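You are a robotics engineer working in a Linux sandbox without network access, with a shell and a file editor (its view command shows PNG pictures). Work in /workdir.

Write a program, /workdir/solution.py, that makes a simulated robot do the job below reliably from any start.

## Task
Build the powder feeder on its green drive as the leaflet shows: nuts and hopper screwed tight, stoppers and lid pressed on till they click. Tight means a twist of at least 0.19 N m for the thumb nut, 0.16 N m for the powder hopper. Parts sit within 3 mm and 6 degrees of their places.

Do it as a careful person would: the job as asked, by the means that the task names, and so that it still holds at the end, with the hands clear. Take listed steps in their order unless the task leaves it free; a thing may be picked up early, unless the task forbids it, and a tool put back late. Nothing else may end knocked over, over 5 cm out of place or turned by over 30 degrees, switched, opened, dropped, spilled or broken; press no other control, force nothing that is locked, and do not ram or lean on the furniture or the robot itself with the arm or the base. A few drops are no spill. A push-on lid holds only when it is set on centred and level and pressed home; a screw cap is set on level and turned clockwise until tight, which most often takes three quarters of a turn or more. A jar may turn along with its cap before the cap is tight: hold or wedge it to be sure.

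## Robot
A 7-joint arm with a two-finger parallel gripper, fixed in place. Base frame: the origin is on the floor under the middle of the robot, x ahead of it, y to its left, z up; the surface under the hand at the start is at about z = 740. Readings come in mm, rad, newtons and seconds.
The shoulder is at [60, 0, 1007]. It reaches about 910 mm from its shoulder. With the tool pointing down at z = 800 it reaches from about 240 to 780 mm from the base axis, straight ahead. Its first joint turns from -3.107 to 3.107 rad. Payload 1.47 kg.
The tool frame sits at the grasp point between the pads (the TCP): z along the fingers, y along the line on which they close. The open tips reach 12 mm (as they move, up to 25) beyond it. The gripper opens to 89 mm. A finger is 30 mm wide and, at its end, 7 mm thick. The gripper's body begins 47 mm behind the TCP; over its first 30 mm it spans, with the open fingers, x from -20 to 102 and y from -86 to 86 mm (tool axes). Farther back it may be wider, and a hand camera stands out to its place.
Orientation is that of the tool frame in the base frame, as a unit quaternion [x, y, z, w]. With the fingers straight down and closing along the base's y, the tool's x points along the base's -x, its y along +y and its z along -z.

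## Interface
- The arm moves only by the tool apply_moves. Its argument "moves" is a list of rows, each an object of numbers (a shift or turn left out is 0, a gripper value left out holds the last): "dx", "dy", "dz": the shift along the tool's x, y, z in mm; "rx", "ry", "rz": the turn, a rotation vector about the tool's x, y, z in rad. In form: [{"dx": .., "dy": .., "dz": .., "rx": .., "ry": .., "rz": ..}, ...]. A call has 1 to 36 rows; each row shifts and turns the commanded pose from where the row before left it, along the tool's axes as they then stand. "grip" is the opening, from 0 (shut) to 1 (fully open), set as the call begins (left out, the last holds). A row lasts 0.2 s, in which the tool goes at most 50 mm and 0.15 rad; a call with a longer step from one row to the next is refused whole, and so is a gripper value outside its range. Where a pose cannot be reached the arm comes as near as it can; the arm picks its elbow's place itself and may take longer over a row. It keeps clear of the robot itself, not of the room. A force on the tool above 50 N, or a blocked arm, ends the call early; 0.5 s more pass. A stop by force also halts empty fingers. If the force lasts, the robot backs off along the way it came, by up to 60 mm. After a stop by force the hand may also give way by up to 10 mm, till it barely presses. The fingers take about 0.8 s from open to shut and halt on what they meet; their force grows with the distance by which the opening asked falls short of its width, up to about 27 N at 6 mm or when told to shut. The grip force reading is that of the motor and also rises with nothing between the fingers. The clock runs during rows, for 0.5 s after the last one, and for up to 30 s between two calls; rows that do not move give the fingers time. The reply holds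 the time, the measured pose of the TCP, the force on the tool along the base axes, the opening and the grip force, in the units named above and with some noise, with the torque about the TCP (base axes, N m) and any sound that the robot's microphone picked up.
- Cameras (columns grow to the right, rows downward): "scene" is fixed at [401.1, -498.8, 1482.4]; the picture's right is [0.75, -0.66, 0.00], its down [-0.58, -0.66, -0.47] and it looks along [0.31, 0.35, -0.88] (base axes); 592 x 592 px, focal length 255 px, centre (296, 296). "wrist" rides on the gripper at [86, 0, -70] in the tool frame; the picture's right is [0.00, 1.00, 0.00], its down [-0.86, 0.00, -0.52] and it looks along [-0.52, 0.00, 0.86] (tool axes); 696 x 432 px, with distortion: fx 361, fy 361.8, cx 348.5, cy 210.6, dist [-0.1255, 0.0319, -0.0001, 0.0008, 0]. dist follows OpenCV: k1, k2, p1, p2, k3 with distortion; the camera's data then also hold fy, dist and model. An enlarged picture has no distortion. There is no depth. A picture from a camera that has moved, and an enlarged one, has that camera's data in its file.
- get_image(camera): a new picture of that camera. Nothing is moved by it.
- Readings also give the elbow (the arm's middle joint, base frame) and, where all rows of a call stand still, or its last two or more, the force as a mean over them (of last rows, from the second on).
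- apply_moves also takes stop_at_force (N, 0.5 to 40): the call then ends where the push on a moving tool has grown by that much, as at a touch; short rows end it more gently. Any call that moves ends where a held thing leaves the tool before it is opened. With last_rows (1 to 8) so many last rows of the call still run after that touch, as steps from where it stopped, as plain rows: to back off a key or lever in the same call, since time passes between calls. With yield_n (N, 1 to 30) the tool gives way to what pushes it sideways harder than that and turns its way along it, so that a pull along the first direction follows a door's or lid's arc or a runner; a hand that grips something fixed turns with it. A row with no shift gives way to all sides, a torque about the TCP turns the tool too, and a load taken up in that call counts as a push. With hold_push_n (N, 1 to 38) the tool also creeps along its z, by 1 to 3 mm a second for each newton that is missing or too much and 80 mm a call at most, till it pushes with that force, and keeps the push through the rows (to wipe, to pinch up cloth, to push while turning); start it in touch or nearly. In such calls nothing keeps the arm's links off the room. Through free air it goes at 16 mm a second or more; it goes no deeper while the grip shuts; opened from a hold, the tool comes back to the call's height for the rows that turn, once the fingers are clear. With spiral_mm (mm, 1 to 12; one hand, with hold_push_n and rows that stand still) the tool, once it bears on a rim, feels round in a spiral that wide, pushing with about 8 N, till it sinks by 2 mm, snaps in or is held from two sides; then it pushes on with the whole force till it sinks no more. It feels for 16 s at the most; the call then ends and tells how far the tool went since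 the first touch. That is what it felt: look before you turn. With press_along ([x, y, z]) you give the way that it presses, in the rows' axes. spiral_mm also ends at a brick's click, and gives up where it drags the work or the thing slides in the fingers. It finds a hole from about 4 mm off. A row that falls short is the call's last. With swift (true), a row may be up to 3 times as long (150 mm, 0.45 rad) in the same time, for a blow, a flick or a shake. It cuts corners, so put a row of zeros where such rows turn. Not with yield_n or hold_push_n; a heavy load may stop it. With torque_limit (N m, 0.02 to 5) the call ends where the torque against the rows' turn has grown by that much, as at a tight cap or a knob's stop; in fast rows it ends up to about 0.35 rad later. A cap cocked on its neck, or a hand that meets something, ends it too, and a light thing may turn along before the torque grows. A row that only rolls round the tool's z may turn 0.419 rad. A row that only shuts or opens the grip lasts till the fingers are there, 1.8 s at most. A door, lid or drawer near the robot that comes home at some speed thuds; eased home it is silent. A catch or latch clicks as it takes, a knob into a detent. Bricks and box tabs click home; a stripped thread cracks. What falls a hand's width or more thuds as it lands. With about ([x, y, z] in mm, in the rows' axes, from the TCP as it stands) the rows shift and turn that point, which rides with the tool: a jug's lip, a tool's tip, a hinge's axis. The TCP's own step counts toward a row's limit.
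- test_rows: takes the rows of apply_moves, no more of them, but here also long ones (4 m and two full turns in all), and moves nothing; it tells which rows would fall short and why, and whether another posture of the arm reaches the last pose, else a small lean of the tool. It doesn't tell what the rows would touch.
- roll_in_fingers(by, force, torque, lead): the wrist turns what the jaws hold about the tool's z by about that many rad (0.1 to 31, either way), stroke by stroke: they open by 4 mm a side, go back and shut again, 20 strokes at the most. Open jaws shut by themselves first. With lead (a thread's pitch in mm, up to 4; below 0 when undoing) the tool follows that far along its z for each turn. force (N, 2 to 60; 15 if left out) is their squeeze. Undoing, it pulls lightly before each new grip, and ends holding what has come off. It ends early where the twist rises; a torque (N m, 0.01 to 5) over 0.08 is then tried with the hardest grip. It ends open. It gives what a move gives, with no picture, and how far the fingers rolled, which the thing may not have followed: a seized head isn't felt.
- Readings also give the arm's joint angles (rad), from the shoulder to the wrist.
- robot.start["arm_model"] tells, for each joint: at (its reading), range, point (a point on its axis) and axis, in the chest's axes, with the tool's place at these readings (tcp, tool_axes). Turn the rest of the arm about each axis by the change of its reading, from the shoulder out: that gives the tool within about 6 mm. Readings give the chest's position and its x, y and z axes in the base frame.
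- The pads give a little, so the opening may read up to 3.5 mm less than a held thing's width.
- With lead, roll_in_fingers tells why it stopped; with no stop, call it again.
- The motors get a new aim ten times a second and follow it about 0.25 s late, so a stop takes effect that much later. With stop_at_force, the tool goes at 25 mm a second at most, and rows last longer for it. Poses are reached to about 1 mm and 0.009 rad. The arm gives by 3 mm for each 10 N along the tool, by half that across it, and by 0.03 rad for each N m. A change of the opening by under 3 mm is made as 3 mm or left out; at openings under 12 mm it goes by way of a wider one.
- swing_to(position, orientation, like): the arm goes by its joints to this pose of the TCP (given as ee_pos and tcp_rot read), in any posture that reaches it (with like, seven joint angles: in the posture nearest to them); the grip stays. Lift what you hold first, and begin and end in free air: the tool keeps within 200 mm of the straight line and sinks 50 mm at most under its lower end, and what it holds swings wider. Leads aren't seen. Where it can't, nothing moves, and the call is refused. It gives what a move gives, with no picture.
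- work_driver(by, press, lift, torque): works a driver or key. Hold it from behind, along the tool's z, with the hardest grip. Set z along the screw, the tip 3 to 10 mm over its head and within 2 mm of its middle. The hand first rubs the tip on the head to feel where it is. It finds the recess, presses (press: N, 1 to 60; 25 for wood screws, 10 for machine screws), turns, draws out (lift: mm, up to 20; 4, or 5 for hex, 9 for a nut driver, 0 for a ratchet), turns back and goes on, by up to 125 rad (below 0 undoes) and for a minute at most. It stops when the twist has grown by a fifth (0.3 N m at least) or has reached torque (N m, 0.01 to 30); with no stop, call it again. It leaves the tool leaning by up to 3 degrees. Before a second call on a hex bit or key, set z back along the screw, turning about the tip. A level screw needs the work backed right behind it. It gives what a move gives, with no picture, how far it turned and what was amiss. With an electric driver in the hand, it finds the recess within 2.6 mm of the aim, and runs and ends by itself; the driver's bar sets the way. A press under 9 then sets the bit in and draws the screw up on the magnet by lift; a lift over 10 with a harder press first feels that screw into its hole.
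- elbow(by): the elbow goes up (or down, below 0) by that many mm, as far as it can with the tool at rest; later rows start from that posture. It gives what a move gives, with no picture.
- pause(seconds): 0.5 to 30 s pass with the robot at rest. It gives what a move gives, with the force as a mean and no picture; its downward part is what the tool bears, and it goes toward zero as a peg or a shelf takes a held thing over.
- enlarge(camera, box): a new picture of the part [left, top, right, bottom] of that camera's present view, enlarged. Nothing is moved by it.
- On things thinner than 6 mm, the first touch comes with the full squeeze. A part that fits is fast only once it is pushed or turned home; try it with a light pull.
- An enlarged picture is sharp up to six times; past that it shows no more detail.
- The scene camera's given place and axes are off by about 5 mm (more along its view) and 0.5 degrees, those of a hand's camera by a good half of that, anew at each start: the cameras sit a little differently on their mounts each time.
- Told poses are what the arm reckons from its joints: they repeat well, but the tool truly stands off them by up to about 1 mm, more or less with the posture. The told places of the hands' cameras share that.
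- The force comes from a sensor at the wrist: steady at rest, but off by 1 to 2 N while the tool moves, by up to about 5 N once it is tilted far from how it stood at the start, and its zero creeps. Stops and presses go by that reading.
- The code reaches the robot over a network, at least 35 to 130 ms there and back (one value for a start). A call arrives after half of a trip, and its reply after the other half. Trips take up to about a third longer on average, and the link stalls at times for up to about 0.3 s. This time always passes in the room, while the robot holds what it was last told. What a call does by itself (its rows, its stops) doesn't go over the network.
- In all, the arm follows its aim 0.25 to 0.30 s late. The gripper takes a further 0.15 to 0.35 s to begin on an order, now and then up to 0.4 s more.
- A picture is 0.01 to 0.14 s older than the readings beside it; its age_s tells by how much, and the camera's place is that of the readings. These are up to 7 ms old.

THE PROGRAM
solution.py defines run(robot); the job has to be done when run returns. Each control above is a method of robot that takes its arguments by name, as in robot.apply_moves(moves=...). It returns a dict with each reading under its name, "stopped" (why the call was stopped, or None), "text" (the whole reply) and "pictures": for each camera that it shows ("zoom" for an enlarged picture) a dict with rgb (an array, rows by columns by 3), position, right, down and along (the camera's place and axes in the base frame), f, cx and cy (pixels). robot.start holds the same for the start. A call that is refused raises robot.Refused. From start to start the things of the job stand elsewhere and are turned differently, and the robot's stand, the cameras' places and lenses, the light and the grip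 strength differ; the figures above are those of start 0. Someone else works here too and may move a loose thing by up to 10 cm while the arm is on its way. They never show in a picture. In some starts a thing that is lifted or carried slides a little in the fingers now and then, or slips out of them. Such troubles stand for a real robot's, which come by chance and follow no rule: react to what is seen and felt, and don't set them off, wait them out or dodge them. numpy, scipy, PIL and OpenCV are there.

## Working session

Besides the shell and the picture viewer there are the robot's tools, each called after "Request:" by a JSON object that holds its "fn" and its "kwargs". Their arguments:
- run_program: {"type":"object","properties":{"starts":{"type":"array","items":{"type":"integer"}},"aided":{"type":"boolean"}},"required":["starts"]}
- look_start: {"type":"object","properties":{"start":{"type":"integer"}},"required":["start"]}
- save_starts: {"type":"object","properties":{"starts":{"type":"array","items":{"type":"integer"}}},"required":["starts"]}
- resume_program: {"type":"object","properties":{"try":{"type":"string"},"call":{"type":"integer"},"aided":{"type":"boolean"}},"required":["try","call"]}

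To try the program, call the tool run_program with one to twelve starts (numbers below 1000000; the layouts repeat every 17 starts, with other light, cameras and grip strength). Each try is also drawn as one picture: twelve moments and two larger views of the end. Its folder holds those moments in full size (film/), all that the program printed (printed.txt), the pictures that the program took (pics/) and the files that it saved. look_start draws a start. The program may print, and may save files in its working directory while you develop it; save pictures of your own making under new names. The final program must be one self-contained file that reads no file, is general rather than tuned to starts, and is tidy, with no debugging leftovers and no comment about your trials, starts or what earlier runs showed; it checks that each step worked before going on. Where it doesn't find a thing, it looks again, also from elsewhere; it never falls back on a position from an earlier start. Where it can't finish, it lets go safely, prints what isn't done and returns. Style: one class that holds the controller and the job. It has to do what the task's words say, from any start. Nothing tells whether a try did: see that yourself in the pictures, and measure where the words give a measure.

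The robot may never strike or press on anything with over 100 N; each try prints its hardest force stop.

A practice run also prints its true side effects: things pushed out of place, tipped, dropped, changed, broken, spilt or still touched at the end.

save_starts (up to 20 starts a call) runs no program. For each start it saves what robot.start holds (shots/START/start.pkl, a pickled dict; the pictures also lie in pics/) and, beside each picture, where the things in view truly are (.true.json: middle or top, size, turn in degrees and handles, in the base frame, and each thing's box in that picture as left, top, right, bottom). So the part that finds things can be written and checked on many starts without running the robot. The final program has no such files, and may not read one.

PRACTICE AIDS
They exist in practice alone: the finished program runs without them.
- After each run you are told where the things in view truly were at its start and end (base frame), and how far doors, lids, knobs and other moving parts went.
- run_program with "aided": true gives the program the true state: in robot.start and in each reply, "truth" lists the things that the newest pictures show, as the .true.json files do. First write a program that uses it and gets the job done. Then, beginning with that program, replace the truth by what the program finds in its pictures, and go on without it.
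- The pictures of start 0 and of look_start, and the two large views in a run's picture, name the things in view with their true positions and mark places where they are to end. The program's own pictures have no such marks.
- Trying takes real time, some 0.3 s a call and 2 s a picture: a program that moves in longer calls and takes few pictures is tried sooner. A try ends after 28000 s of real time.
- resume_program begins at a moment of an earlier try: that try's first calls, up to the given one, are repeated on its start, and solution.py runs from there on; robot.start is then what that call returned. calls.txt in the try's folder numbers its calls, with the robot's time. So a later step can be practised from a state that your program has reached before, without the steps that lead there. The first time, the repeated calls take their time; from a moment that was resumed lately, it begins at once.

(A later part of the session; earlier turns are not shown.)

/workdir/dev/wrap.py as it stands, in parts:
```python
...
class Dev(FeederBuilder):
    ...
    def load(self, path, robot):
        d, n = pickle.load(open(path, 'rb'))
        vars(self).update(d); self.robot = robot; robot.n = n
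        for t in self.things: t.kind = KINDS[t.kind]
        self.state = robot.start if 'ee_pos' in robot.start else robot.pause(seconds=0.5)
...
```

View /workdir/runs/046_start407/film.png

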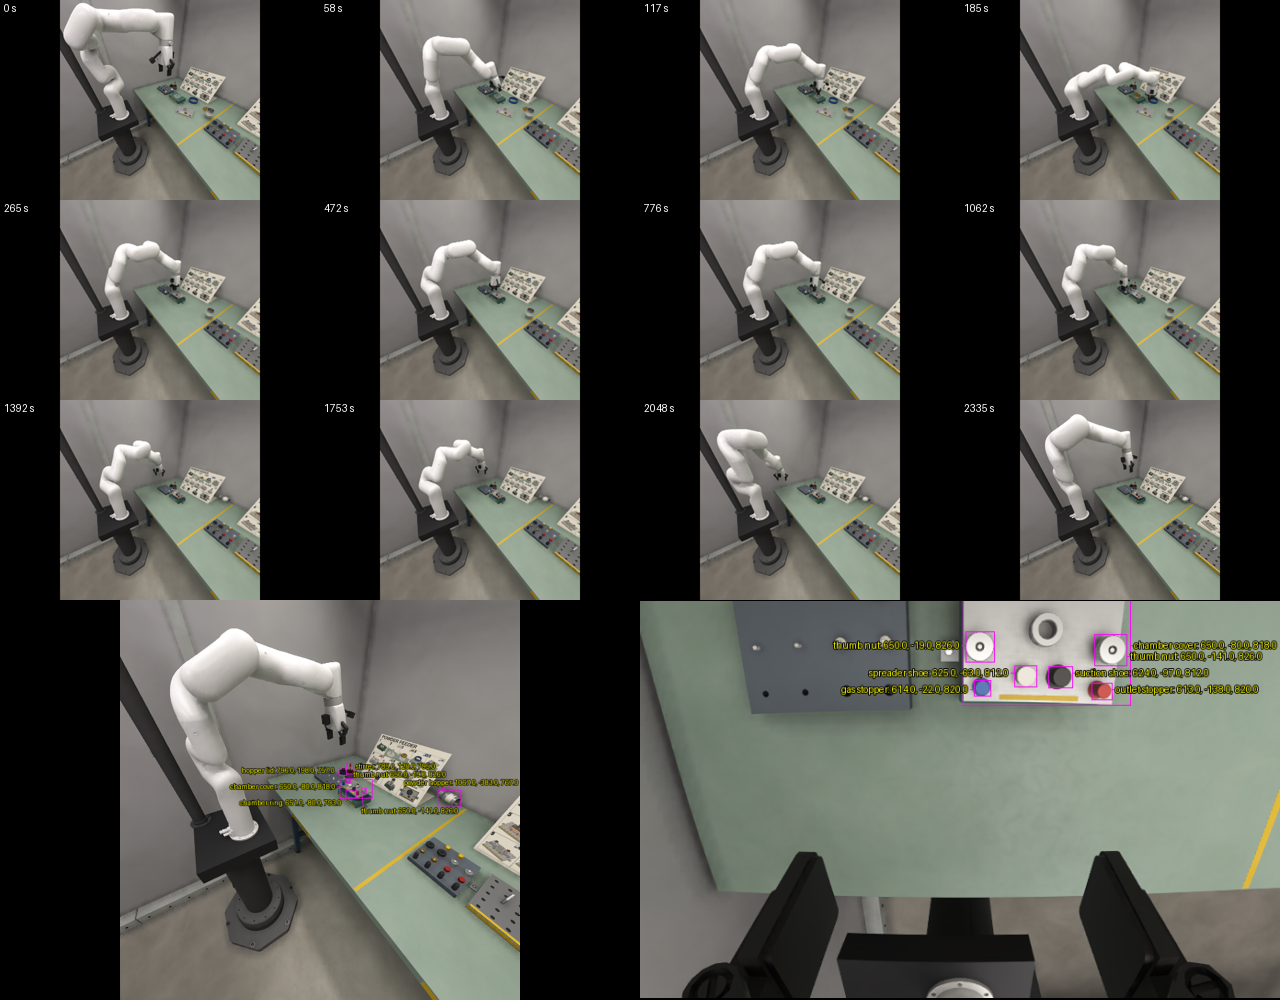

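View /workdir/runs/046_start405/film.png

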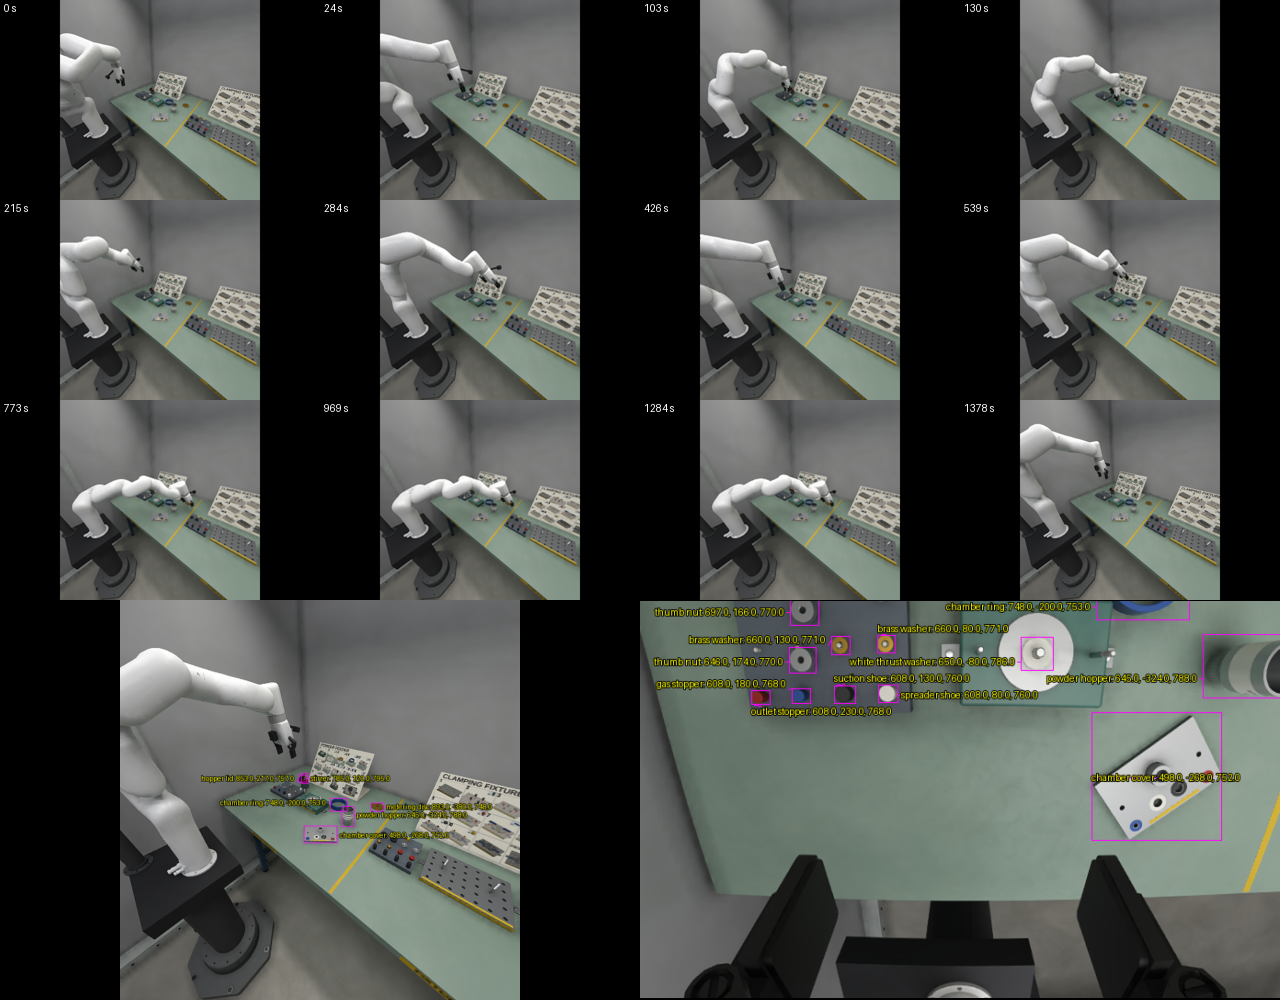

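```bash
cd /workdir; ls runs/046_start407 | head; ls runs/046_start407/pics | wc -l; head -5 runs/046_start407/calls.txt; grep -n -i "stop\|thud" runs/046_start407/calls.txt | grep -v stop_at_force | cut -c1-250 | head -30
```

```text
calls.txt
film
film.png
pics
printed.txt
solution.py
598
1 3.7 s swing_to
2 5.9 s apply_moves
3 6.0 s get_image
4 8.6 s apply_moves
5 8.6 s get_image
```

```bash
cd /workdir; ls runs/046_start407/pics | sed -n '1,8p'; cat runs/046_start407/pics/$(ls runs/046_start407/pics | grep json | sed -n 3p); echo; sed -n '470,560p' runs/046_start407/calls.txt | tr '\n' ';'; ls runs/046_start407/film
```

```text
000_scene.json
000_scene.png
000_wrist.json
000_wrist.png
004_wrist.json
004_wrist.png
006_wrist.json
006_wrist.png
{"position": [697.4, 158.8, 1180.0], "right": [0.2373, -0.9715, 0.0006], "down": [-0.9538, -0.2331, -0.1897], "along": [0.1844, 0.0444, -0.9818], "f": 361.0, "cx": 348.5, "cy": 210.6, "fy": 361.8, "dist": [-0.1255, 0.0319, -0.0001, 0.0008, 0], "model": "radial", "age_s": 0.095}
470 1186.0 s enlarge;471 1188.0 s apply_moves;472 1190.8 s apply_moves;473 1192.0 s apply_moves;474 1194.5 s apply_moves;475 1196.7 s apply_moves;476 1198.1 s apply_moves;477 1200.3 s apply_moves;478 1200.3 s enlarge;479 1202.9 s apply_moves;480 1206.1 s apply_moves;481 1206.1 s enlarge;482 1208.2 s apply_moves;483 1208.3 s enlarge;484 1210.6 s apply_moves;485 1212.0 s apply_moves;486 1213.1 s apply_moves;487 1214.3 s apply_moves;488 1217.7 s apply_moves;489 1219.7 s apply_moves;490 1219.9 s enlarge;491 1221.9 s apply_moves;492 1223.7 s apply_moves;493 1225.5 s apply_moves;494 1226.9 s apply_moves;495 1229.1 s apply_moves;496 1233.1 s apply_moves;497 1233.2 s get_image;498 1235.8 s apply_moves;499 1235.8 s get_image;500 1238.5 s apply_moves;501 1238.5 s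 get_image;502 1240.5 s apply_moves;503 1240.6 s get_image;504 1243.0 s apply_moves;505 1243.0 s get_image;506 1245.5 s apply_moves;507 1245.5 s get_image;508 1247.5 s apply_moves;509 1247.6 s get_image;510 1250.8 s apply_moves;511 1250.8 s get_image;512 1269.5 s apply_moves;513 1269.5 s enlarge;514 1272.0 s apply_moves;515 1272.0 s enlarge;516 1274.1 s apply_moves;517 1274.1 s enlarge;518 1289.9 s apply_moves;519 1291.3 s apply_moves;520 1293.9 s apply_moves;521 1294.0 s get_image;522 1296.6 s apply_moves;523 1296.7 s get_image;524 1299.3 s apply_moves;525 1299.3 s get_image;526 1301.3 s apply_moves;527 1301.4 s get_image;528 1303.9 s apply_moves;529 1304.0 s get_image;530 1306.4 s apply_moves;531 1306.4 s get_image;532 1308.5 s apply_moves;533 1308.5 s get_image;534 1311.7 s apply_moves;535 1311.8 s get_image;536 1331.6 s apply_moves;537 1331.7 s enlarge;538 1334.1 s apply_moves;539 1334.2 s enlarge;540 1336.2 s apply_moves;541 1336.2 s enlarge;542 1350.5 s apply_moves;543 1351.9 s apply_moves;544 1354.7 s apply_moves;545 1354.7 s get_image;546 1357.3 s apply_moves;547 1357.4 s get_image;548 1360.0 s apply_moves;549 1360.0 s get_image;550 1362.1 s apply_moves;551 1362.1 s get_image;552 1364.5 s apply_moves;553 1364.6 s get_image;554 1367.0 s apply_moves;555 1367.1 s get_image;556 1369.1 s apply_moves;557 1369.1 s get_image;558 1372.4 s apply_moves;559 1372.4 s get_image;560 1391.9 s apply_moves;00_0s.png
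01_58s.png
02_117s.png
03_185s.png
04_265s.png
05_472s.png
06_776s.png
07_1062s.png
08_1392s.png
09_1753s.png
10_2048s.png
11_2335s.png
```

```bash
cd /workdir; cat dev/wrap.py; cat dev/mk.sh; cat dev/exp.py; cat dev/exp_drop.py; cat dev/plan.py
```

```text
# ======================= development hooks =======================
import pickle, os, sys, time
np.set_printoptions(precision=2, suppress=True, linewidth=200)
def log(*a):
    with open('log.txt', 'a') as f: print(*[round(float(x), 2) if isinstance(x, (float, np.floating)) else (np.array(x) if isinstance(x, list) and x and isinstance(x[0], float) else x) for x in a], file=f)
KINDS = {k.name: k for k in [DRIVE, THRUST_WASHER, BRASS_WASHER, DISC, RING, COVER, NUT, HOPPER, STIRRER, LID, *SHOES.values(), *STOPPERS.values()]}
class Spy:
    def __init__(s, robot):
        s.r = robot; s.start = robot.start; s.Refused = robot.Refused; s.n = 0; s.truth = robot.start.get('truth')
    def __getattr__(s, name):
        def call(**kw):
            s.n += 1
            t0 = time.time(); r = getattr(s.r, name)(**kw)
            if time.time() - t0 > 8: log('  (real s', time.time() - t0, ')')
            if r.get('truth'): s.truth = r['truth']
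            if name == 'roll_in_fingers' and 'fingers rolled' not in r: log('KEYS', list(r)); r['fingers rolled'] = float(r['text'].split('fingers rolled:')[1].split()[0])
            if 'ee_pos' in r:
                extra = [l for l in r['text'].split('\n') if l.split(':')[0] not in ('time','ee_pos','tcp_rot','wrist_force','moment','finger_gap','finger_force','joint angles','elbow','chest position','chest axes') and not l.startswith('joints allow')]
                extra = ' | '.join(extra).replace("the force on the tool changed by as much as was asked; the commanded pose now lies on the row's line, as far along as the tool got", 'TOUCH')
                args = {k: (len(v) if k == 'moves' else np.round(v, 2).tolist()) for k, v in kw.items()}
                log(f'  #{s.n}', name if name != 'apply_moves' else '', args, 't', r['time'], r['ee_pos'], 'F', r['wrist_force'], 'Mz', r['moment'][2], 'gap', r['finger_gap'], 'q3/7', r['joint angles'][2], r['joint angles'][6], extra)
            return r
        return call
class Dev(FeederBuilder):
    def note(self, *w):
        log(*w)
        if w[0] == 'twists' and self.robot.truth: truths(self, 'thumb', 'powder')
        if w[0] == 'STAGE': self.save(w[1].split()[0].strip(','))
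        if w[0] == 'MISHAP': self.save(f'mishap{self.robot.n}')
        if w[0] in ('in hand', 'height', 'second', 'inspect') and self.robot.truth:
            T = self.robot.truth; T = T['things'] if isinstance(T, dict) else T
            for t in T:
                if NAMES.get(t['name'], t['name']) == w[1]:
                    log('     true', t['centre'], t['foot_top_z'], 'tilt', t['tilt'], 'yaw', t['yaw'], *(['in tool', apply(inverse(self.tool()), t['centre'])] if self.held else []))
    drops = {}; dropping = None
    def examine(self, thing, goal):
        self.save(f'pick{self.robot.n}'); log('PICK', thing.kind.name); return super().examine(thing, goal)
    def pick(self, thing, goals):
        self.save(f'plan{self.robot.n}'); return super().pick(thing, goals)
    def timed(name):
        def f(self, *a, **k):
            t0 = time.process_time(); r = getattr(FeederBuilder, name)(self, *a, **k)
            if time.process_time() - t0 > 6: log('  (cpu', name, time.process_time() - t0, ')')
            return r
        return f
    best_grasp = timed('best_grasp'); plan_move = timed('plan_move'); route = timed('route'); viewpoint = timed('viewpoint'); likeliest = timed('likeliest')
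    def locate(self, views):
        log('LOCATE', self.lastview, 'upset', [t.kind.name for t in self.things if t.upset and not t.fitted])
        self.save(f'locate{self.robot.n}'); return super().locate(views)
    def put(self, goal):
        name = self.held.kind.name
        if self.drops.get(name):
            self.dropping = self.drops[name].pop(0)
        return super().put(goal)
    def follow(self, poses, **k):
        if self.dropping is None: return super().follow(poses, **k)
        share, self.dropping = self.dropping, None
        cut = max(1, min(int(share * len(poses)), len(poses) - 1)); thing = self.held
        k['rest'] = 0; super().follow(poses[:cut], **k)
        self.held = None; log('FORCED DROP', thing.kind.name, share, self.tool()[:3, 3])
        super().follow(poses[cut:cut + 2], step=25, grip=min((self.gap() + 14) / FULL_GAP, 1), rest=2)
        super().follow([shift(z=40) @ self.goal], rest=5); super().follow([], grip=0.0, rest=4); self.goal = shift(z=-40) @ self.goal
        thing.pose, thing.upset = self.goal @ self.grip, True
        truths(self, thing.kind.name.split()[-1]) if self.robot.truth else None
        raise LookupError(f'the {thing.kind.name} slipped out of the fingers')
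    def keep(self, v):
        self.lastview = f'v{self.robot.n:04d}'
        d = dict(vars(v)); d['slopes'] = {}; d['rgb'] = cv2.imencode('.png', v.rgb)[1]
        d['held'] = self.held and self.held.kind.name; d['grip'] = getattr(self, 'grip', None); d['truth'] = self.robot.truth
        d['things'] = [(t.kind.name, t.pose) for t in self.things]; d['hint'] = getattr(self, 'hint', None)
        pickle.dump(d, open(self.lastview + '.pkl', 'wb')); log('  pic', self.lastview)
        return v
    def view_part(self, kind, pose, margin):
        self.hint = (kind.name, pose); v = super().view_part(kind, pose, margin); self.hint = None
        return v
    def close_view(self, *a, **k): return self.keep(super().close_view(*a, **k))
    def wide_view(self): return self.keep(super().wide_view())
    def save(self, tag):
        d = {k: v for k, v in vars(self).items() if k not in ('robot', 'state')}
        kinds = [t.kind for t in self.things]
        for t in self.things: t.kind = t.kind.name
        pickle.dump((d, self.robot.n), open(f'state_{tag}.pkl', 'wb'))
        for t, k in zip(self.things, kinds): t.kind = k
        log(f'STATE {tag} after call {self.robot.n}')
    def load(self, path, robot):
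        d, n = pickle.load(open(path, 'rb'))
        vars(self).update(d); self.robot = robot; robot.n = n
        for t in self.things: t.kind = KINDS[t.kind]
        self.state = robot.start if 'ee_pos' in robot.start else robot.pause(seconds=0.5)
def resumed(path, robot):
    b = Dev.__new__(Dev); b.load(path, Spy(robot)); return b
NAMES = {'spreader shoe': 'white shoe', 'suction shoe': 'black shoe', 'gas stopper': 'blue stopper', 'outlet stopper': 'red stopper'}
def get(b, k, i=0): return [t for t in b.things if t.kind is k][i]

def truths(b, *names):
    b.wide_view(); T = b.robot.truth; T = T['things'] if isinstance(T, dict) else T
    for t in T or ():
        if any(n in t['name'] for n in names): log('TRUE', t['name'], t['centre'], 'tilt', t['tilt'], 'yaw', t['yaw'])
#!/bin/bash
cd /workdir; cat dev/main.py dev/wrap.py ${1:-dev/exp.py} > solution.py; python3 -m py_compile solution.py && rm -rf __pycache__
def run(robot):
    b = Dev(Spy(robot))
    try: b.run()
    except Exception:
        import traceback; log(traceback.format_exc()); print(traceback.format_exc()[-600:])
    b.robot.get_image(camera='scene'); b.wide_view()
class Drop(Dev):
    def run_down(self, thing, *a, **k):
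        if thing.kind is HOPPER and HOPPER.name not in SKIP: super().run_down(thing, *a, **k)
    def tighten(self, *a, **k): pass
    def press_home(self, thing, seat):
        if thing.kind is LID and LID.name not in SKIP: super().press_home(thing, seat)
    def pick(self, thing, goals):
        if thing.upset and thing.kind.name in SWEEP:
            SWEEP.remove(thing.kind.name); thing.failed = [np.eye(4)] * 2
        return super().pick(thing, goals)
    def note(self, *w):
        super().note(*w)
        if w[0] == 'MISHAP':
            self.count += 1
            if self.count > 6: raise RuntimeError('too many')
    def fit(self, kind, seat, entry, rest=0.0):
        self.count = 0; t0 = self.state['time']; thing = next(t for t in self.things if t.kind is kind and not t.fitted)
        if kind.name in SKIP: return thing
        try:
            super().fit(kind, seat, entry, rest); log('RESULT ok', kind.name, self.count, self.state['time'] - t0)
        except RuntimeError as e:
            log('RESULT FAILED', kind.name, self.count, e); truths(self, kind.name.split()[-1])
            self.free_hand(); thing.fitted = True
            if any(kind is k for k in (RING, COVER, HOPPER)): raise
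        return thing
def run(robot):
    b = Drop(Spy(robot)); rng = np.random.default_rng(int(np.asarray(robot.start['pictures']['wrist']['rgb']).sum()))
    b.drops = {}
    for k in KIT[1:]:
        if WHICH is None or k.name in WHICH: b.drops.setdefault(k.name, []).append(round(float(rng.uniform(LOW, 1.15)), 2))
    log('DROPS', b.drops)
    try: b.run()
    except Exception:
        import traceback; log(traceback.format_exc()); print(traceback.format_exc()[-600:])
    b.robot.get_image(camera='scene'); b.wide_view()
WHICH = ['white thrust washer', 'metering disc', 'chamber ring', 'chamber cover']
SKIP = ['brass washer', 'thumb nut', 'white shoe', 'black shoe', 'red stopper', 'blue stopper', 'powder hopper', 'stirrer', 'hopper lid']
SWEEP = []
LOW = 0.35
from off import *
import time
class Off(FeederBuilder):
        d, n = pickle.load(open(path, 'rb')); vars(s).update(d)
        for t in s.things:
            t.kind = KINDS[t.kind]
            for k,v in dict(failed=[],misses=[],upset=False).items(): vars(t).setdefault(k,v)
            if np.ndim(getattr(t,'last',0))<2: t.last=shift(*getattr(t,'last',(0,0,0)))
        for k in ('tray','cup','pegs','bare'): vars(s).setdefault(k,np.zeros((1,3)))
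        if not hasattr(s,'crook'): s.upper_arm,s.forearm,s.crook,s.hold=297.7,351.2,np.radians(12.75),None
        s.state={'finger_gap':88.8}
    def note(s,*w): print(*w)
def G(pose,entry): return Record(pose=pose,entry=entry,aside=False)
def goals(b):
    D=b.drive.pose; C=D@shift(NECK_X,0,RING.height); H=C@shift(z=10)
    g=[(THRUST_WASHER,D@shift(z=4),20,0),(DISC,D@shift(z=8),16,0),(RING,D,14,0),(COVER,C,28,0)]
    g+=[(BRASS_WASHER,D@shift(0,y,34),20,0) for y in (61,-61)]+[(NUT,D@shift(0,y,38),10,6.4) for y in (61,-61)]
    g+=[(SHOES[c],C@shift(*h,-11),19,0) for c,h in SHOE_HOLES.items()]+[(STOPPERS[c],C@shift(*h,.5),8,1.8) for c,h in STOPPER_HOLES.items()]
    g+=[(HOPPER,H,12,3.3),(STIRRER,H@shift(z=14),84,0),(LID,H@shift(z=88),29,1.3)]
    return g
def upto(b,kind,i=0):
    for k,seat,entry,rest in goals(b):
        t=next(t for t in b.things if t.kind is k and not t.fitted)
        if k is kind:
            if i==0: return t,G(seat@shift(z=rest),entry)
            i-=1
        t.pose=seat; t.fitted=True
def say(p): return '%s h%.0f l%.0f'%(p[:3,3].round(),heading_of(p[:3,1])+90,180-tilt_of(p))
if __name__=='__main__':
  for r in sys.argv[1:]:
    b=Off(f'/workdir/runs/{r}/state_finding.pkl'); print(r,len(b.bare),len(b.tray),len(b.pegs),len(b.cup),len(b.room)); at=HOME
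    for k,seat,entry,rest in goals(b):
        t=next(t for t in b.things if t.kind is k and not t.fitted); goal=G(seat@shift(z=rest),entry)
        t0=time.time(); g=b.best_grasp(t,goal)
        if g is None: print(k.name,'NONE',t.pose[:3,3])
        else:
            span=np.abs(k.shell[:,:2]).max(); gap,lean,below=(b.opening(t,k.holds[0]),5,-20) if span<20 else (FULL_GAP,20,-10)
            t1=time.time(); v=b.viewpoint(apply(t.pose,(0,0,k.height)),150+span,gap,lean=lean,below=below)
            t2=time.time(); w0=b.route(at,v,gap); b.state['finger_gap']=gap; hv=b.hover(t,g.pose); c=b.clearance(hv,gap,b.obstacles(t)); w1=b.route(v,hv,gap)
            b.held,b.hold,b.grip=t,g.hold,inverse(g.pose)@t.pose; b.state['finger_gap']=g.hold.width
            p,ab=b.hover_over(goal,14); s=shift(z=b.rise(k))@g.pose; w2=b.route(s,ab,g.hold.width); b.held=None; at=shift(z=35)@p
            print(f'{k.name[:12]:12s}','c%.0f'%g.cost,say(g.pose),'| view',say(v),'hc%.0f'%c,'| to',say(p),'| z',*['%.0f>%.0f>%.0f'%(a[2,3],max(q[2,3] for q in w),e[2,3]) for a,w,e in ((v,w1,hv),(s,w2,ab))],'%.1f %.1f %.1fs'%(t1-t0,t2-t1,time.time()-t2))
        t.pose=seat; t.fitted=True
```

```bash
cd /workdir; cat > dev/campath.py <<'E'
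import sys, glob, json, numpy as np
run, a, b = sys.argv[1], int(sys.argv[2]), int(sys.argv[3])
for f in sorted(glob.glob(f'/workdir/runs/{run}/pics/*.json')):
    n = int(f.split('/')[-1].split('_')[0])
    if a <= n <= b and 'scene' not in f:
        d = json.load(open(f)); p = np.array(d['position']); al = np.array(d['along'])
        if 'zoom' in f:
            from PIL import Image
            w, h = Image.open(f[:-4] + 'png').size
            al = al + np.array(d['right']) * (w / 2 - d['cx']) / d['f'] + np.array(d['down']) * (h / 2 - d['cy']) / d['f']; al /= np.linalg.norm(al)
            print(n, 'zoom', p.round(), 'dir', al.round(2), 'at 200:', (p + 255 * al).round())
        elif len(sys.argv) > 4: print(n, 'wide', p.round(), al.round(2))
E
python3 dev/campath.py 046_start407 476 2000
```

```text
1000 zoom [ 853.  295. 1111.] dir [ 0.23  0.27 -0.93] at 200: [913. 364. 873.]
479 zoom [687. 264. 865.] dir [-0.63 -0.25 -0.73] at 200: [526. 199. 678.]
482 zoom [ 698. -149.  941.] dir [-0.67  0.1  -0.73] at 200: [ 526. -125.  754.]
487 zoom [ 698. -149.  947.] dir [-0.57  0.08 -0.82] at 200: [ 552. -128.  739.]
496 zoom [ 699. -136.  959.] dir [-0.54  0.   -0.84] at 200: [ 561. -136.  744.]
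499 zoom [623. 186. 935.] dir [-0.08 -0.03 -1.  ] at 200: [601. 179. 681.]
501 zoom [689. 208. 895.] dir [-0.54 -0.17 -0.82] at 200: [550. 164. 686.]
506 zoom [689. 208. 865.] dir [-0.65 -0.21 -0.73] at 200: [524. 155. 678.]
509 zoom [699.  -9. 940.] dir [-0.68 -0.09 -0.73] at 200: [526. -32. 754.]
516 zoom [699.  -9. 948.] dir [-0.57 -0.08 -0.82] at 200: [553. -28. 740.]
524 zoom [671. -85. 958.] dir [-0.36  0.4  -0.84] at 200: [580.  17. 743.]
527 zoom [ 684. -439. 1014.] dir [ 0.02  0.   -1.  ] at 200: [ 687. -438.  759.]
529 zoom [ 731. -472.  974.] dir [-0.28  0.21 -0.94] at 200: [ 659. -418.  735.]
536 zoom [ 732. -472.  932.] dir [-0.38  0.27 -0.88] at 200: [ 635. -402.  707.]
560 zoom [ 732. -157. 1035.] dir [-0.26  0.41 -0.87] at 200: [666. -52. 812.]
562 zoom [ 748.   45. 1035.] dir [-0.32 -0.37 -0.87] at 200: [666. -49. 813.]
564 zoom [ 824.  -63. 1019.] dir [-0.57  0.05 -0.82] at 200: [679. -49. 810.]
585 zoom [ 720. -220. 1035.] dir [-0.22  0.43 -0.88] at 200: [ 665. -110.  812.]
587 zoom [ 755.  -19. 1035.] dir [-0.36 -0.34 -0.87] at 200: [ 664. -106.  813.]
589 zoom [ 821. -134. 1019.] dir [-0.56  0.11 -0.82] at 200: [ 677. -107.  810.]
610 zoom [712. 345. 995.] dir [-0.26  0.3  -0.92] at 200: [645. 423. 761.]
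612 zoom [555. 347. 980.] dir [ 0.39  0.29 -0.87] at 200: [655. 420. 757.]
615 zoom [ 657.  342. 1000.] dir [-0.01  0.36 -0.93] at 200: [653. 433. 762.]
635 zoom [ 826.   80. 1034.] dir [-0.25  0.34 -0.91] at 200: [763. 167. 803.]
637 zoom [ 697.  239. 1036.] dir [ 0.27 -0.29 -0.92] at 200: [765. 164. 802.]
639 zoom [ 854.  192. 1044.] dir [-0.32 -0.07 -0.95] at 200: [773. 174. 803.]
642 zoom [ 779.  174. 1033.] dir [-0.01  0.   -1.  ] at 200: [777. 174. 778.]
662 zoom [427. 348. 993.] dir [-0.31  0.24 -0.92] at 200: [348. 410. 758.]
685 zoom [ 685.  329. 1024.] dir [-0.31  0.27 -0.91] at 200: [606. 397. 791.]
687 zoom [ 515.  321. 1009.] dir [ 0.4   0.29 -0.87] at 200: [616. 394. 786.]
689 zoom [ 569.  321. 1047.] dir [ 0.17  0.32 -0.93] at 200: [612. 401. 808.]
709 zoom [ 827. -368. 1000.] dir [ 0.21  0.34 -0.91] at 200: [ 881. -280.  767.]
711 zoom [ 892. -175. 1000.] dir [-0.04 -0.41 -0.91] at 200: [ 881. -278.  767.]
713 zoom [ 873. -277. 1023.] dir [ 0.09 -0.02 -1.  ] at 200: [ 895. -282.  769.]
734 zoom [428. 347. 994.] dir [-0.31  0.25 -0.92] at 200: [349. 411. 760.]
757 zoom [ 740.  326. 1022.] dir [-0.3   0.27 -0.91] at 200: [663. 394. 789.]
759 zoom [ 571.  312. 1002.] dir [ 0.41  0.33 -0.85] at 200: [675. 395. 785.]
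762 zoom [ 625.  322. 1047.] dir [ 0.18  0.31 -0.93] at 200: [672. 401. 809.]
783 zoom [762. 338. 996.] dir [-0.25  0.31 -0.92] at 200: [699. 418. 762.]
785 zoom [605. 348. 981.] dir [ 0.41  0.27 -0.87] at 200: [709. 416. 758.]
788 zoom [ 706.  338. 1000.] dir [ 0.    0.36 -0.93] at 200: [707. 429. 761.]
810 zoom [427. 346. 994.] dir [-0.31  0.25 -0.92] at 200: [349. 408. 759.]
831 zoom [427. 348. 995.] dir [-0.31  0.25 -0.92] at 200: [349. 411. 760.]
855 zoom [428. 346. 994.] dir [-0.31  0.25 -0.92] at 200: [349. 409. 760.]
878 zoom [435. 347. 995.] dir [-0.31  0.26 -0.92] at 200: [357. 412. 761.]
900 zoom [889. 283. 973.] dir [ 0.14  0.5  -0.86] at 200: [924. 409. 755.]
902 zoom [786. 277. 982.] dir [ 0.51  0.47 -0.72] at 200: [916. 396. 798.]
905 zoom [ 845.  311. 1121.] dir [ 0.22  0.28 -0.93] at 200: [902. 384. 883.]
927 zoom [426. 346. 994.] dir [-0.31  0.25 -0.92] at 200: [348. 408. 760.]
950 zoom [427. 348. 993.] dir [-0.31  0.24 -0.92] at 200: [349. 410. 759.]
971 zoom [427. 348. 993.] dir [-0.31  0.24 -0.92] at 200: [349. 410. 759.]
995 zoom [ 884.  251. 1009.] dir [ 0.15  0.49 -0.86] at 200: [923. 376. 791.]
997 zoom [802. 256. 974.] dir [ 0.49  0.47 -0.73] at 200: [929. 376. 788.]
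```

```bash
cd /workdir; cat dev/off.py; cat dev/pv.py; cat runs/046_start407/printed.txt | head -5; awk 'NR>=495' runs/046_start407/calls.txt | awk '{printf "%s:%s:%s ", $1,$2,substr($4,1,2)}' | fold -w 220
```

```text
"""offline helpers"""
import sys, pickle, glob
sys.path.insert(0,'/workdir/dev')
from main import *
import main
np.set_printoptions(precision=2, suppress=True, linewidth=200)
KINDS = {k.name: k for k in [DRIVE, THRUST_WASHER, BRASS_WASHER, DISC, RING, COVER, NUT, HOPPER, STIRRER, LID, *SHOES.values(), *STOPPERS.values()]}
def V(run, n, mount=None):
    f = n if isinstance(n, str) else glob.glob(f'/workdir/runs/{run:03d}_start*/v{n:04d}.pkl')[0] if isinstance(run,int) else f'/workdir/runs/{run}/v{n:04d}.pkl'
    v = Record(**pickle.load(open(f,'rb')))
    if v.rgb.ndim < 3: v.rgb = cv2.imdecode(v.rgb, 1)
    if mount is not None: v.pose = v.told @ nudge(mount)
    return v
def draw(v, items=(), gain=1.0, s=1):
    im = np.clip(v.rgb.astype(float)*gain,0,255).astype(np.uint8)
    if s != 1: im = cv2.resize(im, None, fx=s, fy=s, interpolation=cv2.INTER_CUBIC)
    for i,(k,p) in enumerate(items):
        _, px, _ = shown_edges(v,k,p)
        for u in px: cv2.circle(im, tuple(np.round(((u+.5)*s-.5)*16).astype(int)), 12, [(255,0,0),(0,255,0),(0,255,255)][i%3], -1, cv2.LINE_AA, 4)
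    return im
def sheet(ims, cols=2, name='a', size=(696,434)):
    ims = [cv2.resize(i, size, interpolation=cv2.INTER_AREA) if size else i for i in ims]
    while len(ims)%cols: ims.append(ims[0]*0)
    cv2.imwrite(f'/workdir/pics/{name}.png', np.vstack([np.hstack(ims[i:i+cols]) for i in range(0,len(ims),cols)])[...,::-1])
def crop(v,items,gain=1,s=2):
    k,p=items[0]
    im=draw(v,items,gain,s=s); px=project(v,apply(p,k.shell))*s; c=(px.min(0)+px.max(0))/2; h=max(np.ptp(px,axis=0))/2+15
    return cv2.getRectSubPix(im,(int(2*h),int(2*h)),tuple(c))
import sys, cv2, numpy as np
run=sys.argv[1]; ims=[]
for n in sys.argv[2:]:
    import glob
    f=glob.glob(f'/workdir/runs/{run}/pics/{int(n):03d}_*.png')[0]
    im=cv2.imread(f); s=min(420/im.shape[0],500/im.shape[1]); im=cv2.resize(im,None,fx=s,fy=s,interpolation=cv2.INTER_AREA)
    c=np.zeros((424,504,3),np.uint8); c[:im.shape[0],:im.shape[1]]=im; cv2.putText(c,n,(4,20),0,.7,(0,255,255),2); ims.append(c)
while len(ims)%3: ims.append(ims[0]*0)
cv2.imwrite('/workdir/pics/a.png',np.vstack([np.hstack(ims[i:i+3]) for i in range(0,len(ims),3)]))
Looking again: the thumb nut is not where it was seen.
Looking again: the powder hopper slipped out of the fingers.
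Looking again: the powder hopper is not where it was seen.
Looking again: the powder hopper is not where it was seen.
Looking again: the powder hopper is not where it was seen.
495:1229.1:ap 496:1233.1:ap 497:1233.2:ge 498:1235.8:ap 499:1235.8:ge 500:1238.5:ap 501:1238.5:ge 502:1240.5:ap 503:1240.6:ge 504:1243.0:ap 505:1243.0:ge 506:1245.5:ap 507:1245.5:ge 508:1247.5:ap 509:1247.6:ge 510:1250.8
:ap 511:1250.8:ge 512:1269.5:ap 513:1269.5:en 514:1272.0:ap 515:1272.0:en 516:1274.1:ap 517:1274.1:en 518:1289.9:ap 519:1291.3:ap 520:1293.9:ap 521:1294.0:ge 522:1296.6:ap 523:1296.7:ge 524:1299.3:ap 525:1299.3:ge 526:13
01.3:ap 527:1301.4:ge 528:1303.9:ap 529:1304.0:ge 530:1306.4:ap 531:1306.4:ge 532:1308.5:ap 533:1308.5:ge 534:1311.7:ap 535:1311.8:ge 536:1331.6:ap 537:1331.7:en 538:1334.1:ap 539:1334.2:en 540:1336.2:ap 541:1336.2:en 54
2:1350.5:ap 543:1351.9:ap 544:1354.7:ap 545:1354.7:ge 546:1357.3:ap 547:1357.4:ge 548:1360.0:ap 549:1360.0:ge 550:1362.1:ap 551:1362.1:ge 552:1364.5:ap 553:1364.6:ge 554:1367.0:ap 555:1367.1:ge 556:1369.1:ap 557:1369.1:g
e 558:1372.4:ap 559:1372.4:ge 560:1391.9:ap 561:1391.9:en 562:1396.6:ap 563:1396.7:en 564:1398.2:el 565:1400.0:ap 566:1400.0:en 567:1413.6:ap 568:1415.0:ap 569:1419.4:ap 570:1419.4:ge 571:1422.1:ap 572:1422.1:ge 573:1424
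.7:ap 574:1424.8:ge 575:1426.9:ap 576:1426.9:ge 577:1429.3:ap 578:1429.4:ge 579:1431.8:ap 580:1431.8:ge 581:1433.9:ap 582:1433.9:ge 583:1437.1:ap 584:1437.2:ge 585:1456.3:ap 586:1456.3:en 587:1458.7:ap 588:1458.8:en 589:
1460.8:ap 590:1460.9:en 591:1478.2:ap 592:1478.2:en 593:1479.9:ap 594:1481.5:ap 595:1483.3:ap 596:1483.3:ge 597:1486.0:ap 598:1486.0:ge 599:1488.7:ap 600:1488.7:ge 601:1490.7:ap 602:1490.8:ge 603:1493.2:ap 604:1493.2:ge 
605:1495.7:ap 606:1495.7:ge 607:1497.8:ap 608:1497.8:ge 609:1501.0:ap 610:1501.1:ge 611:1524.3:ap 612:1524.3:en 613:1526.8:ap 614:1528.1:ap 615:1531.2:ap 616:1531.2:ge 617:1533.8:ap 618:1533.9:ge 619:1536.5:ap 620:1536.6
:ge 621:1537.5:el 622:1539.5:ap 623:1539.5:ge 624:1540.4:el 625:1542.9:ap 626:1542.9:ge 627:1545.3:ap 628:1545.4:ge 629:1547.4:ap 630:1547.5:ge 631:1550.7:ap 632:1550.8:ge 633:1572.9:ap 634:1573.0:en 635:1576.1:ap 636:15
76.2:en 637:1578.8:ap 638:1578.9:en 639:1595.6:ap 640:1597.0:ap 641:1599.8:ap 642:1599.8:ge 643:1602.5:ap 644:1602.5:ge 645:1605.1:ap 646:1605.2:ge 647:1607.2:ap 648:1607.2:ge 649:1609.7:ap 650:1609.7:ge 651:1612.2:ap 65
2:1612.2:ge 653:1614.2:ap 654:1614.3:ge 655:1617.5:ap 656:1617.6:ge 657:1639.3:ap 658:1639.4:en 659:1641.8:ap 660:1641.9:en 661:1643.8:ap 662:1643.8:en 663:1659.5:ap 664:1660.9:ap 665:1664.8:ap 666:1664.8:ge 667:1667.5:a
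p 668:1667.5:ge 669:1670.2:ap 670:1670.2:ge 671:1672.2:ap 672:1672.4:ge 673:1674.8:ap 674:1674.8:ge 675:1677.3:ap 676:1677.3:ge 677:1679.4:ap 678:1679.4:ge 679:1682.7:ap 680:1682.7:ge 681:1704.6:ap 682:1704.6:en 683:1707
.0:ap 684:1708.4:ap 685:1711.5:ap 686:1711.6:ge 687:1714.2:ap 688:1714.3:ge 689:1716.9:ap 690:1716.9:ge 691:1717.8:el 692:1719.8:ap 693:1719.9:ge 694:1721.0:el 695:1723.5:ap 696:1723.5:ge 697:1725.9:ap 698:1726.0:ge 699:
1728.0:ap 700:1728.0:ge 701:1731.3:ap 702:1731.3:ge 703:1753.4:ap 704:1753.4:en 705:1756.5:ap 706:1756.6:en 707:1757.7:el 708:1760.1:ap 709:1760.1:en 710:1776.6:ap 711:1778.0:ap 712:1779.2:el 713:1782.1:ap 714:1782.2:ge 
715:1784.8:ap 716:1784.8:ge 717:1787.5:ap 718:1787.5:ge 719:1789.5:ap 720:1789.6:ge 721:1792.0:ap 722:1792.0:ge 723:1794.5:ap 724:1794.5:ge 725:1796.5:ap 726:1796.6:ge 727:1799.8:ap 728:1799.9:ge 729:1822.5:ap 730:1822.5
:en 731:1825.9:ap 732:1825.9:en 733:1827.3:el 734:1829.1:ap 735:1829.2:en 736:1845.2:ap 737:1846.6:ap 738:1847.6:el 739:1851.2:ap 740:1851.3:ge 741:1853.9:ap 742:1854.0:ge 743:1856.6:ap 744:1856.6:ge 745:1858.7:ap 746:18
58.7:ge 747:1861.2:ap 748:1861.2:ge 749:1863.6:ap 750:1863.7:ge 751:1865.7:ap 752:1865.8:ge 753:1869.0:ap 754:1869.0:ge 755:1891.0:ap 756:1891.1:en 757:1894.1:ap 758:1895.5:ap 759:1896.9:ap 760:1901.8:ap 761:1901.9:ge 76
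2:1904.5:ap 763:1904.6:ge 764:1907.2:ap 765:1907.4:ge 766:1909.4:ap 767:1909.5:ge 768:1911.9:ap 769:1911.9:ge 770:1914.4:ap 771:1914.4:ge 772:1916.5:ap 773:1916.5:ge 774:1919.7:ap 775:1919.8:ge 776:1942.5:ap 777:1942.6:e
n 778:1945.0:ap 779:1946.4:ap 780:1949.6:ap 781:1949.7:ge 782:1952.3:ap 783:1952.3:ge 784:1953.2:el 785:1955.8:ap 786:1955.9:ge 787:1956.8:el 788:1958.8:ap 789:1958.8:ge 790:1960.0:el 791:1962.4:ap 792:1962.4:ge 793:1964
.8:ap 794:1964.9:ge 795:1966.9:ap 796:1967.0:ge 797:1970.2:ap 798:1970.3:ge 799:1993.3:ap 800:1993.4:en 801:1996.4:ap 802:1997.8:ap 803:1999.2:ap 804:2003.9:ap 805:2004.0:ge 806:2006.6:ap 807:2006.7:ge 808:2009.3:ap 809:
2009.3:ge 810:2010.2:el 811:2012.3:ap 812:2012.3:ge 813:2013.5:el 814:2015.9:ap 815:2016.0:ge 816:2018.4:ap 817:2018.5:ge 818:2020.5:ap 819:2020.5:ge 820:2023.8:ap 821:2023.8:ge 822:2045.6:ap 823:2045.6:en 824:2048.0:ap 
825:2049.4:ap 826:2052.4:ap 827:2052.4:ge 828:2055.0:ap 829:2055.1:ge 830:2057.7:ap 831:2057.7:ge 832:2059.8:ap 833:2059.8:ge 834:2060.7:el 835:2063.1:ap 836:2063.1:ge 837:2065.6:ap 838:2065.6:ge 839:2067.6:ap 840:2067.7
:ge 841:2070.9:ap 842:2071.0:ge 843:2093.7:ap 844:2093.7:en 845:2096.7:ap 846:2096.8:en 847:2098.1:el 848:2100.1:ap 849:2100.1:en 850:2116.8:ap 851:2118.4:ap 852:2121.0:ap 853:2121.0:ge 854:2123.7:ap 855:2123.7:ge 856:21
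26.3:ap 857:2126.4:ge 858:2128.4:ap 859:2128.5:ge 860:2129.4:el 861:2131.8:ap 862:2131.8:ge 863:2134.3:ap 864:2134.3:ge 865:2136.3:ap 866:2136.4:ge 867:2139.6:ap 868:2139.7:ge 869:2162.3:ap 870:2162.3:en 871:2165.3:ap 87
2:2166.8:ap 873:2168.1:ap 874:2172.9:ap 875:2172.9:ge 876:2175.5:ap 877:2175.6:ge 878:2178.2:ap 879:2178.2:ge 880:2179.2:el 881:2181.2:ap 882:2181.2:ge 883:2182.4:el 884:2184.8:ap 885:2184.9:ge 886:2187.3:ap 887:2187.4:g
e 888:2189.4:ap 889:2189.4:ge 890:2192.7:ap 891:2192.7:ge 892:2213.2:ap 893:2213.2:en 894:2215.5:ap 895:2216.9:ap 896:2219.9:ap 897:2220.0:ge 898:2222.6:ap 899:2222.6:ge 900:2225.3:ap 901:2225.3:ge 902:2227.4:ap 903:2227
.4:ge 904:2228.3:el 905:2230.7:ap 906:2230.8:ge 907:2233.2:ap 908:2233.2:ge 909:2235.3:ap 910:2235.3:ge 911:2238.6:ap 912:2238.6:ge 913:2259.1:ap 914:2259.1:en 915:2261.4:ap 916:2262.8:ap 917:2266.1:ap 918:2266.1:ge 919:
2268.7:ap 920:2268.8:ge 921:2269.7:el 922:2272.3:ap 923:2272.3:ge 924:2273.2:el 925:2275.2:ap 926:2275.3:ge 927:2276.4:el 928:2278.8:ap 929:2278.8:ge 930:2281.2:ap 931:2281.3:ge 932:2283.3:ap 933:2283.4:ge 934:2286.6:ap 
935:2286.6:ge 936:2308.4:ap 937:2308.4:en 938:2311.4:ap 939:2311.5:en 940:2312.8:el 941:2314.8:ap 942:2314.9:en 943:2330.0:ap 944:2331.4:ap 945:2334.8:ap 
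```

```bash
cd /workdir; ls runs/046_start407/pics | grep png | awk -F_ '$1>=527 && $1<=600' | tr '\n' ' '; python3 dev/campath.py 046_start407 527 560 w; python3 dev/pv.py 046_start407 527 536 $(ls runs/046_start407/pics | grep png | awk -F_ '$1>536 && $1<=559 {print $1}' | head -7)
```

```text
527_zoom.png 529_zoom.png 536_zoom.png 543_wrist.png 545_wrist.png 547_wrist.png 550_wrist.png 552_wrist.png 554_wrist.png 556_wrist.png 558_wrist.png 560_zoom.png 562_zoom.png 564_zoom.png 568_wrist.png 570_wrist.png 572_wrist.png 574_wrist.png 576_wrist.png 579_wrist.png 581_wrist.png 583_wrist.png 585_zoom.png 587_zoom.png 589_zoom.png 593_wrist.png 595_wrist.png 597_wrist.png 599_wrist.png 527 zoom [ 684. -439. 1014.] dir [ 0.02  0.   -1.  ] at 200: [ 687. -438.  759.]
529 zoom [ 731. -472.  974.] dir [-0.28  0.21 -0.94] at 200: [ 659. -418.  735.]
536 zoom [ 732. -472.  932.] dir [-0.38  0.27 -0.88] at 200: [ 635. -402.  707.]
543 wide [ 710.   92. 1180.] [ 0.19  0.02 -0.98]
545 wide [ 695. -170. 1180.] [ 0.18 -0.04 -0.98]
547 wide [ 578. -405. 1180.] [ 0.15 -0.11 -0.98]
550 wide [ 480. -352. 1170.] [-0.08  0.07 -0.99]
552 wide [ 592. -132. 1170.] [-0.1   0.03 -0.99]
554 wide [ 596.  115. 1170.] [-0.11 -0.02 -0.99]
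556 wide [ 466.  182. 1160.] [-0.25 -0.11 -0.96]
558 wide [ 419. -262. 1160.] [-0.22  0.16 -0.96]
560 zoom [ 732. -157. 1035.] dir [-0.26  0.41 -0.87] at 200: [666. -52. 812.]
```

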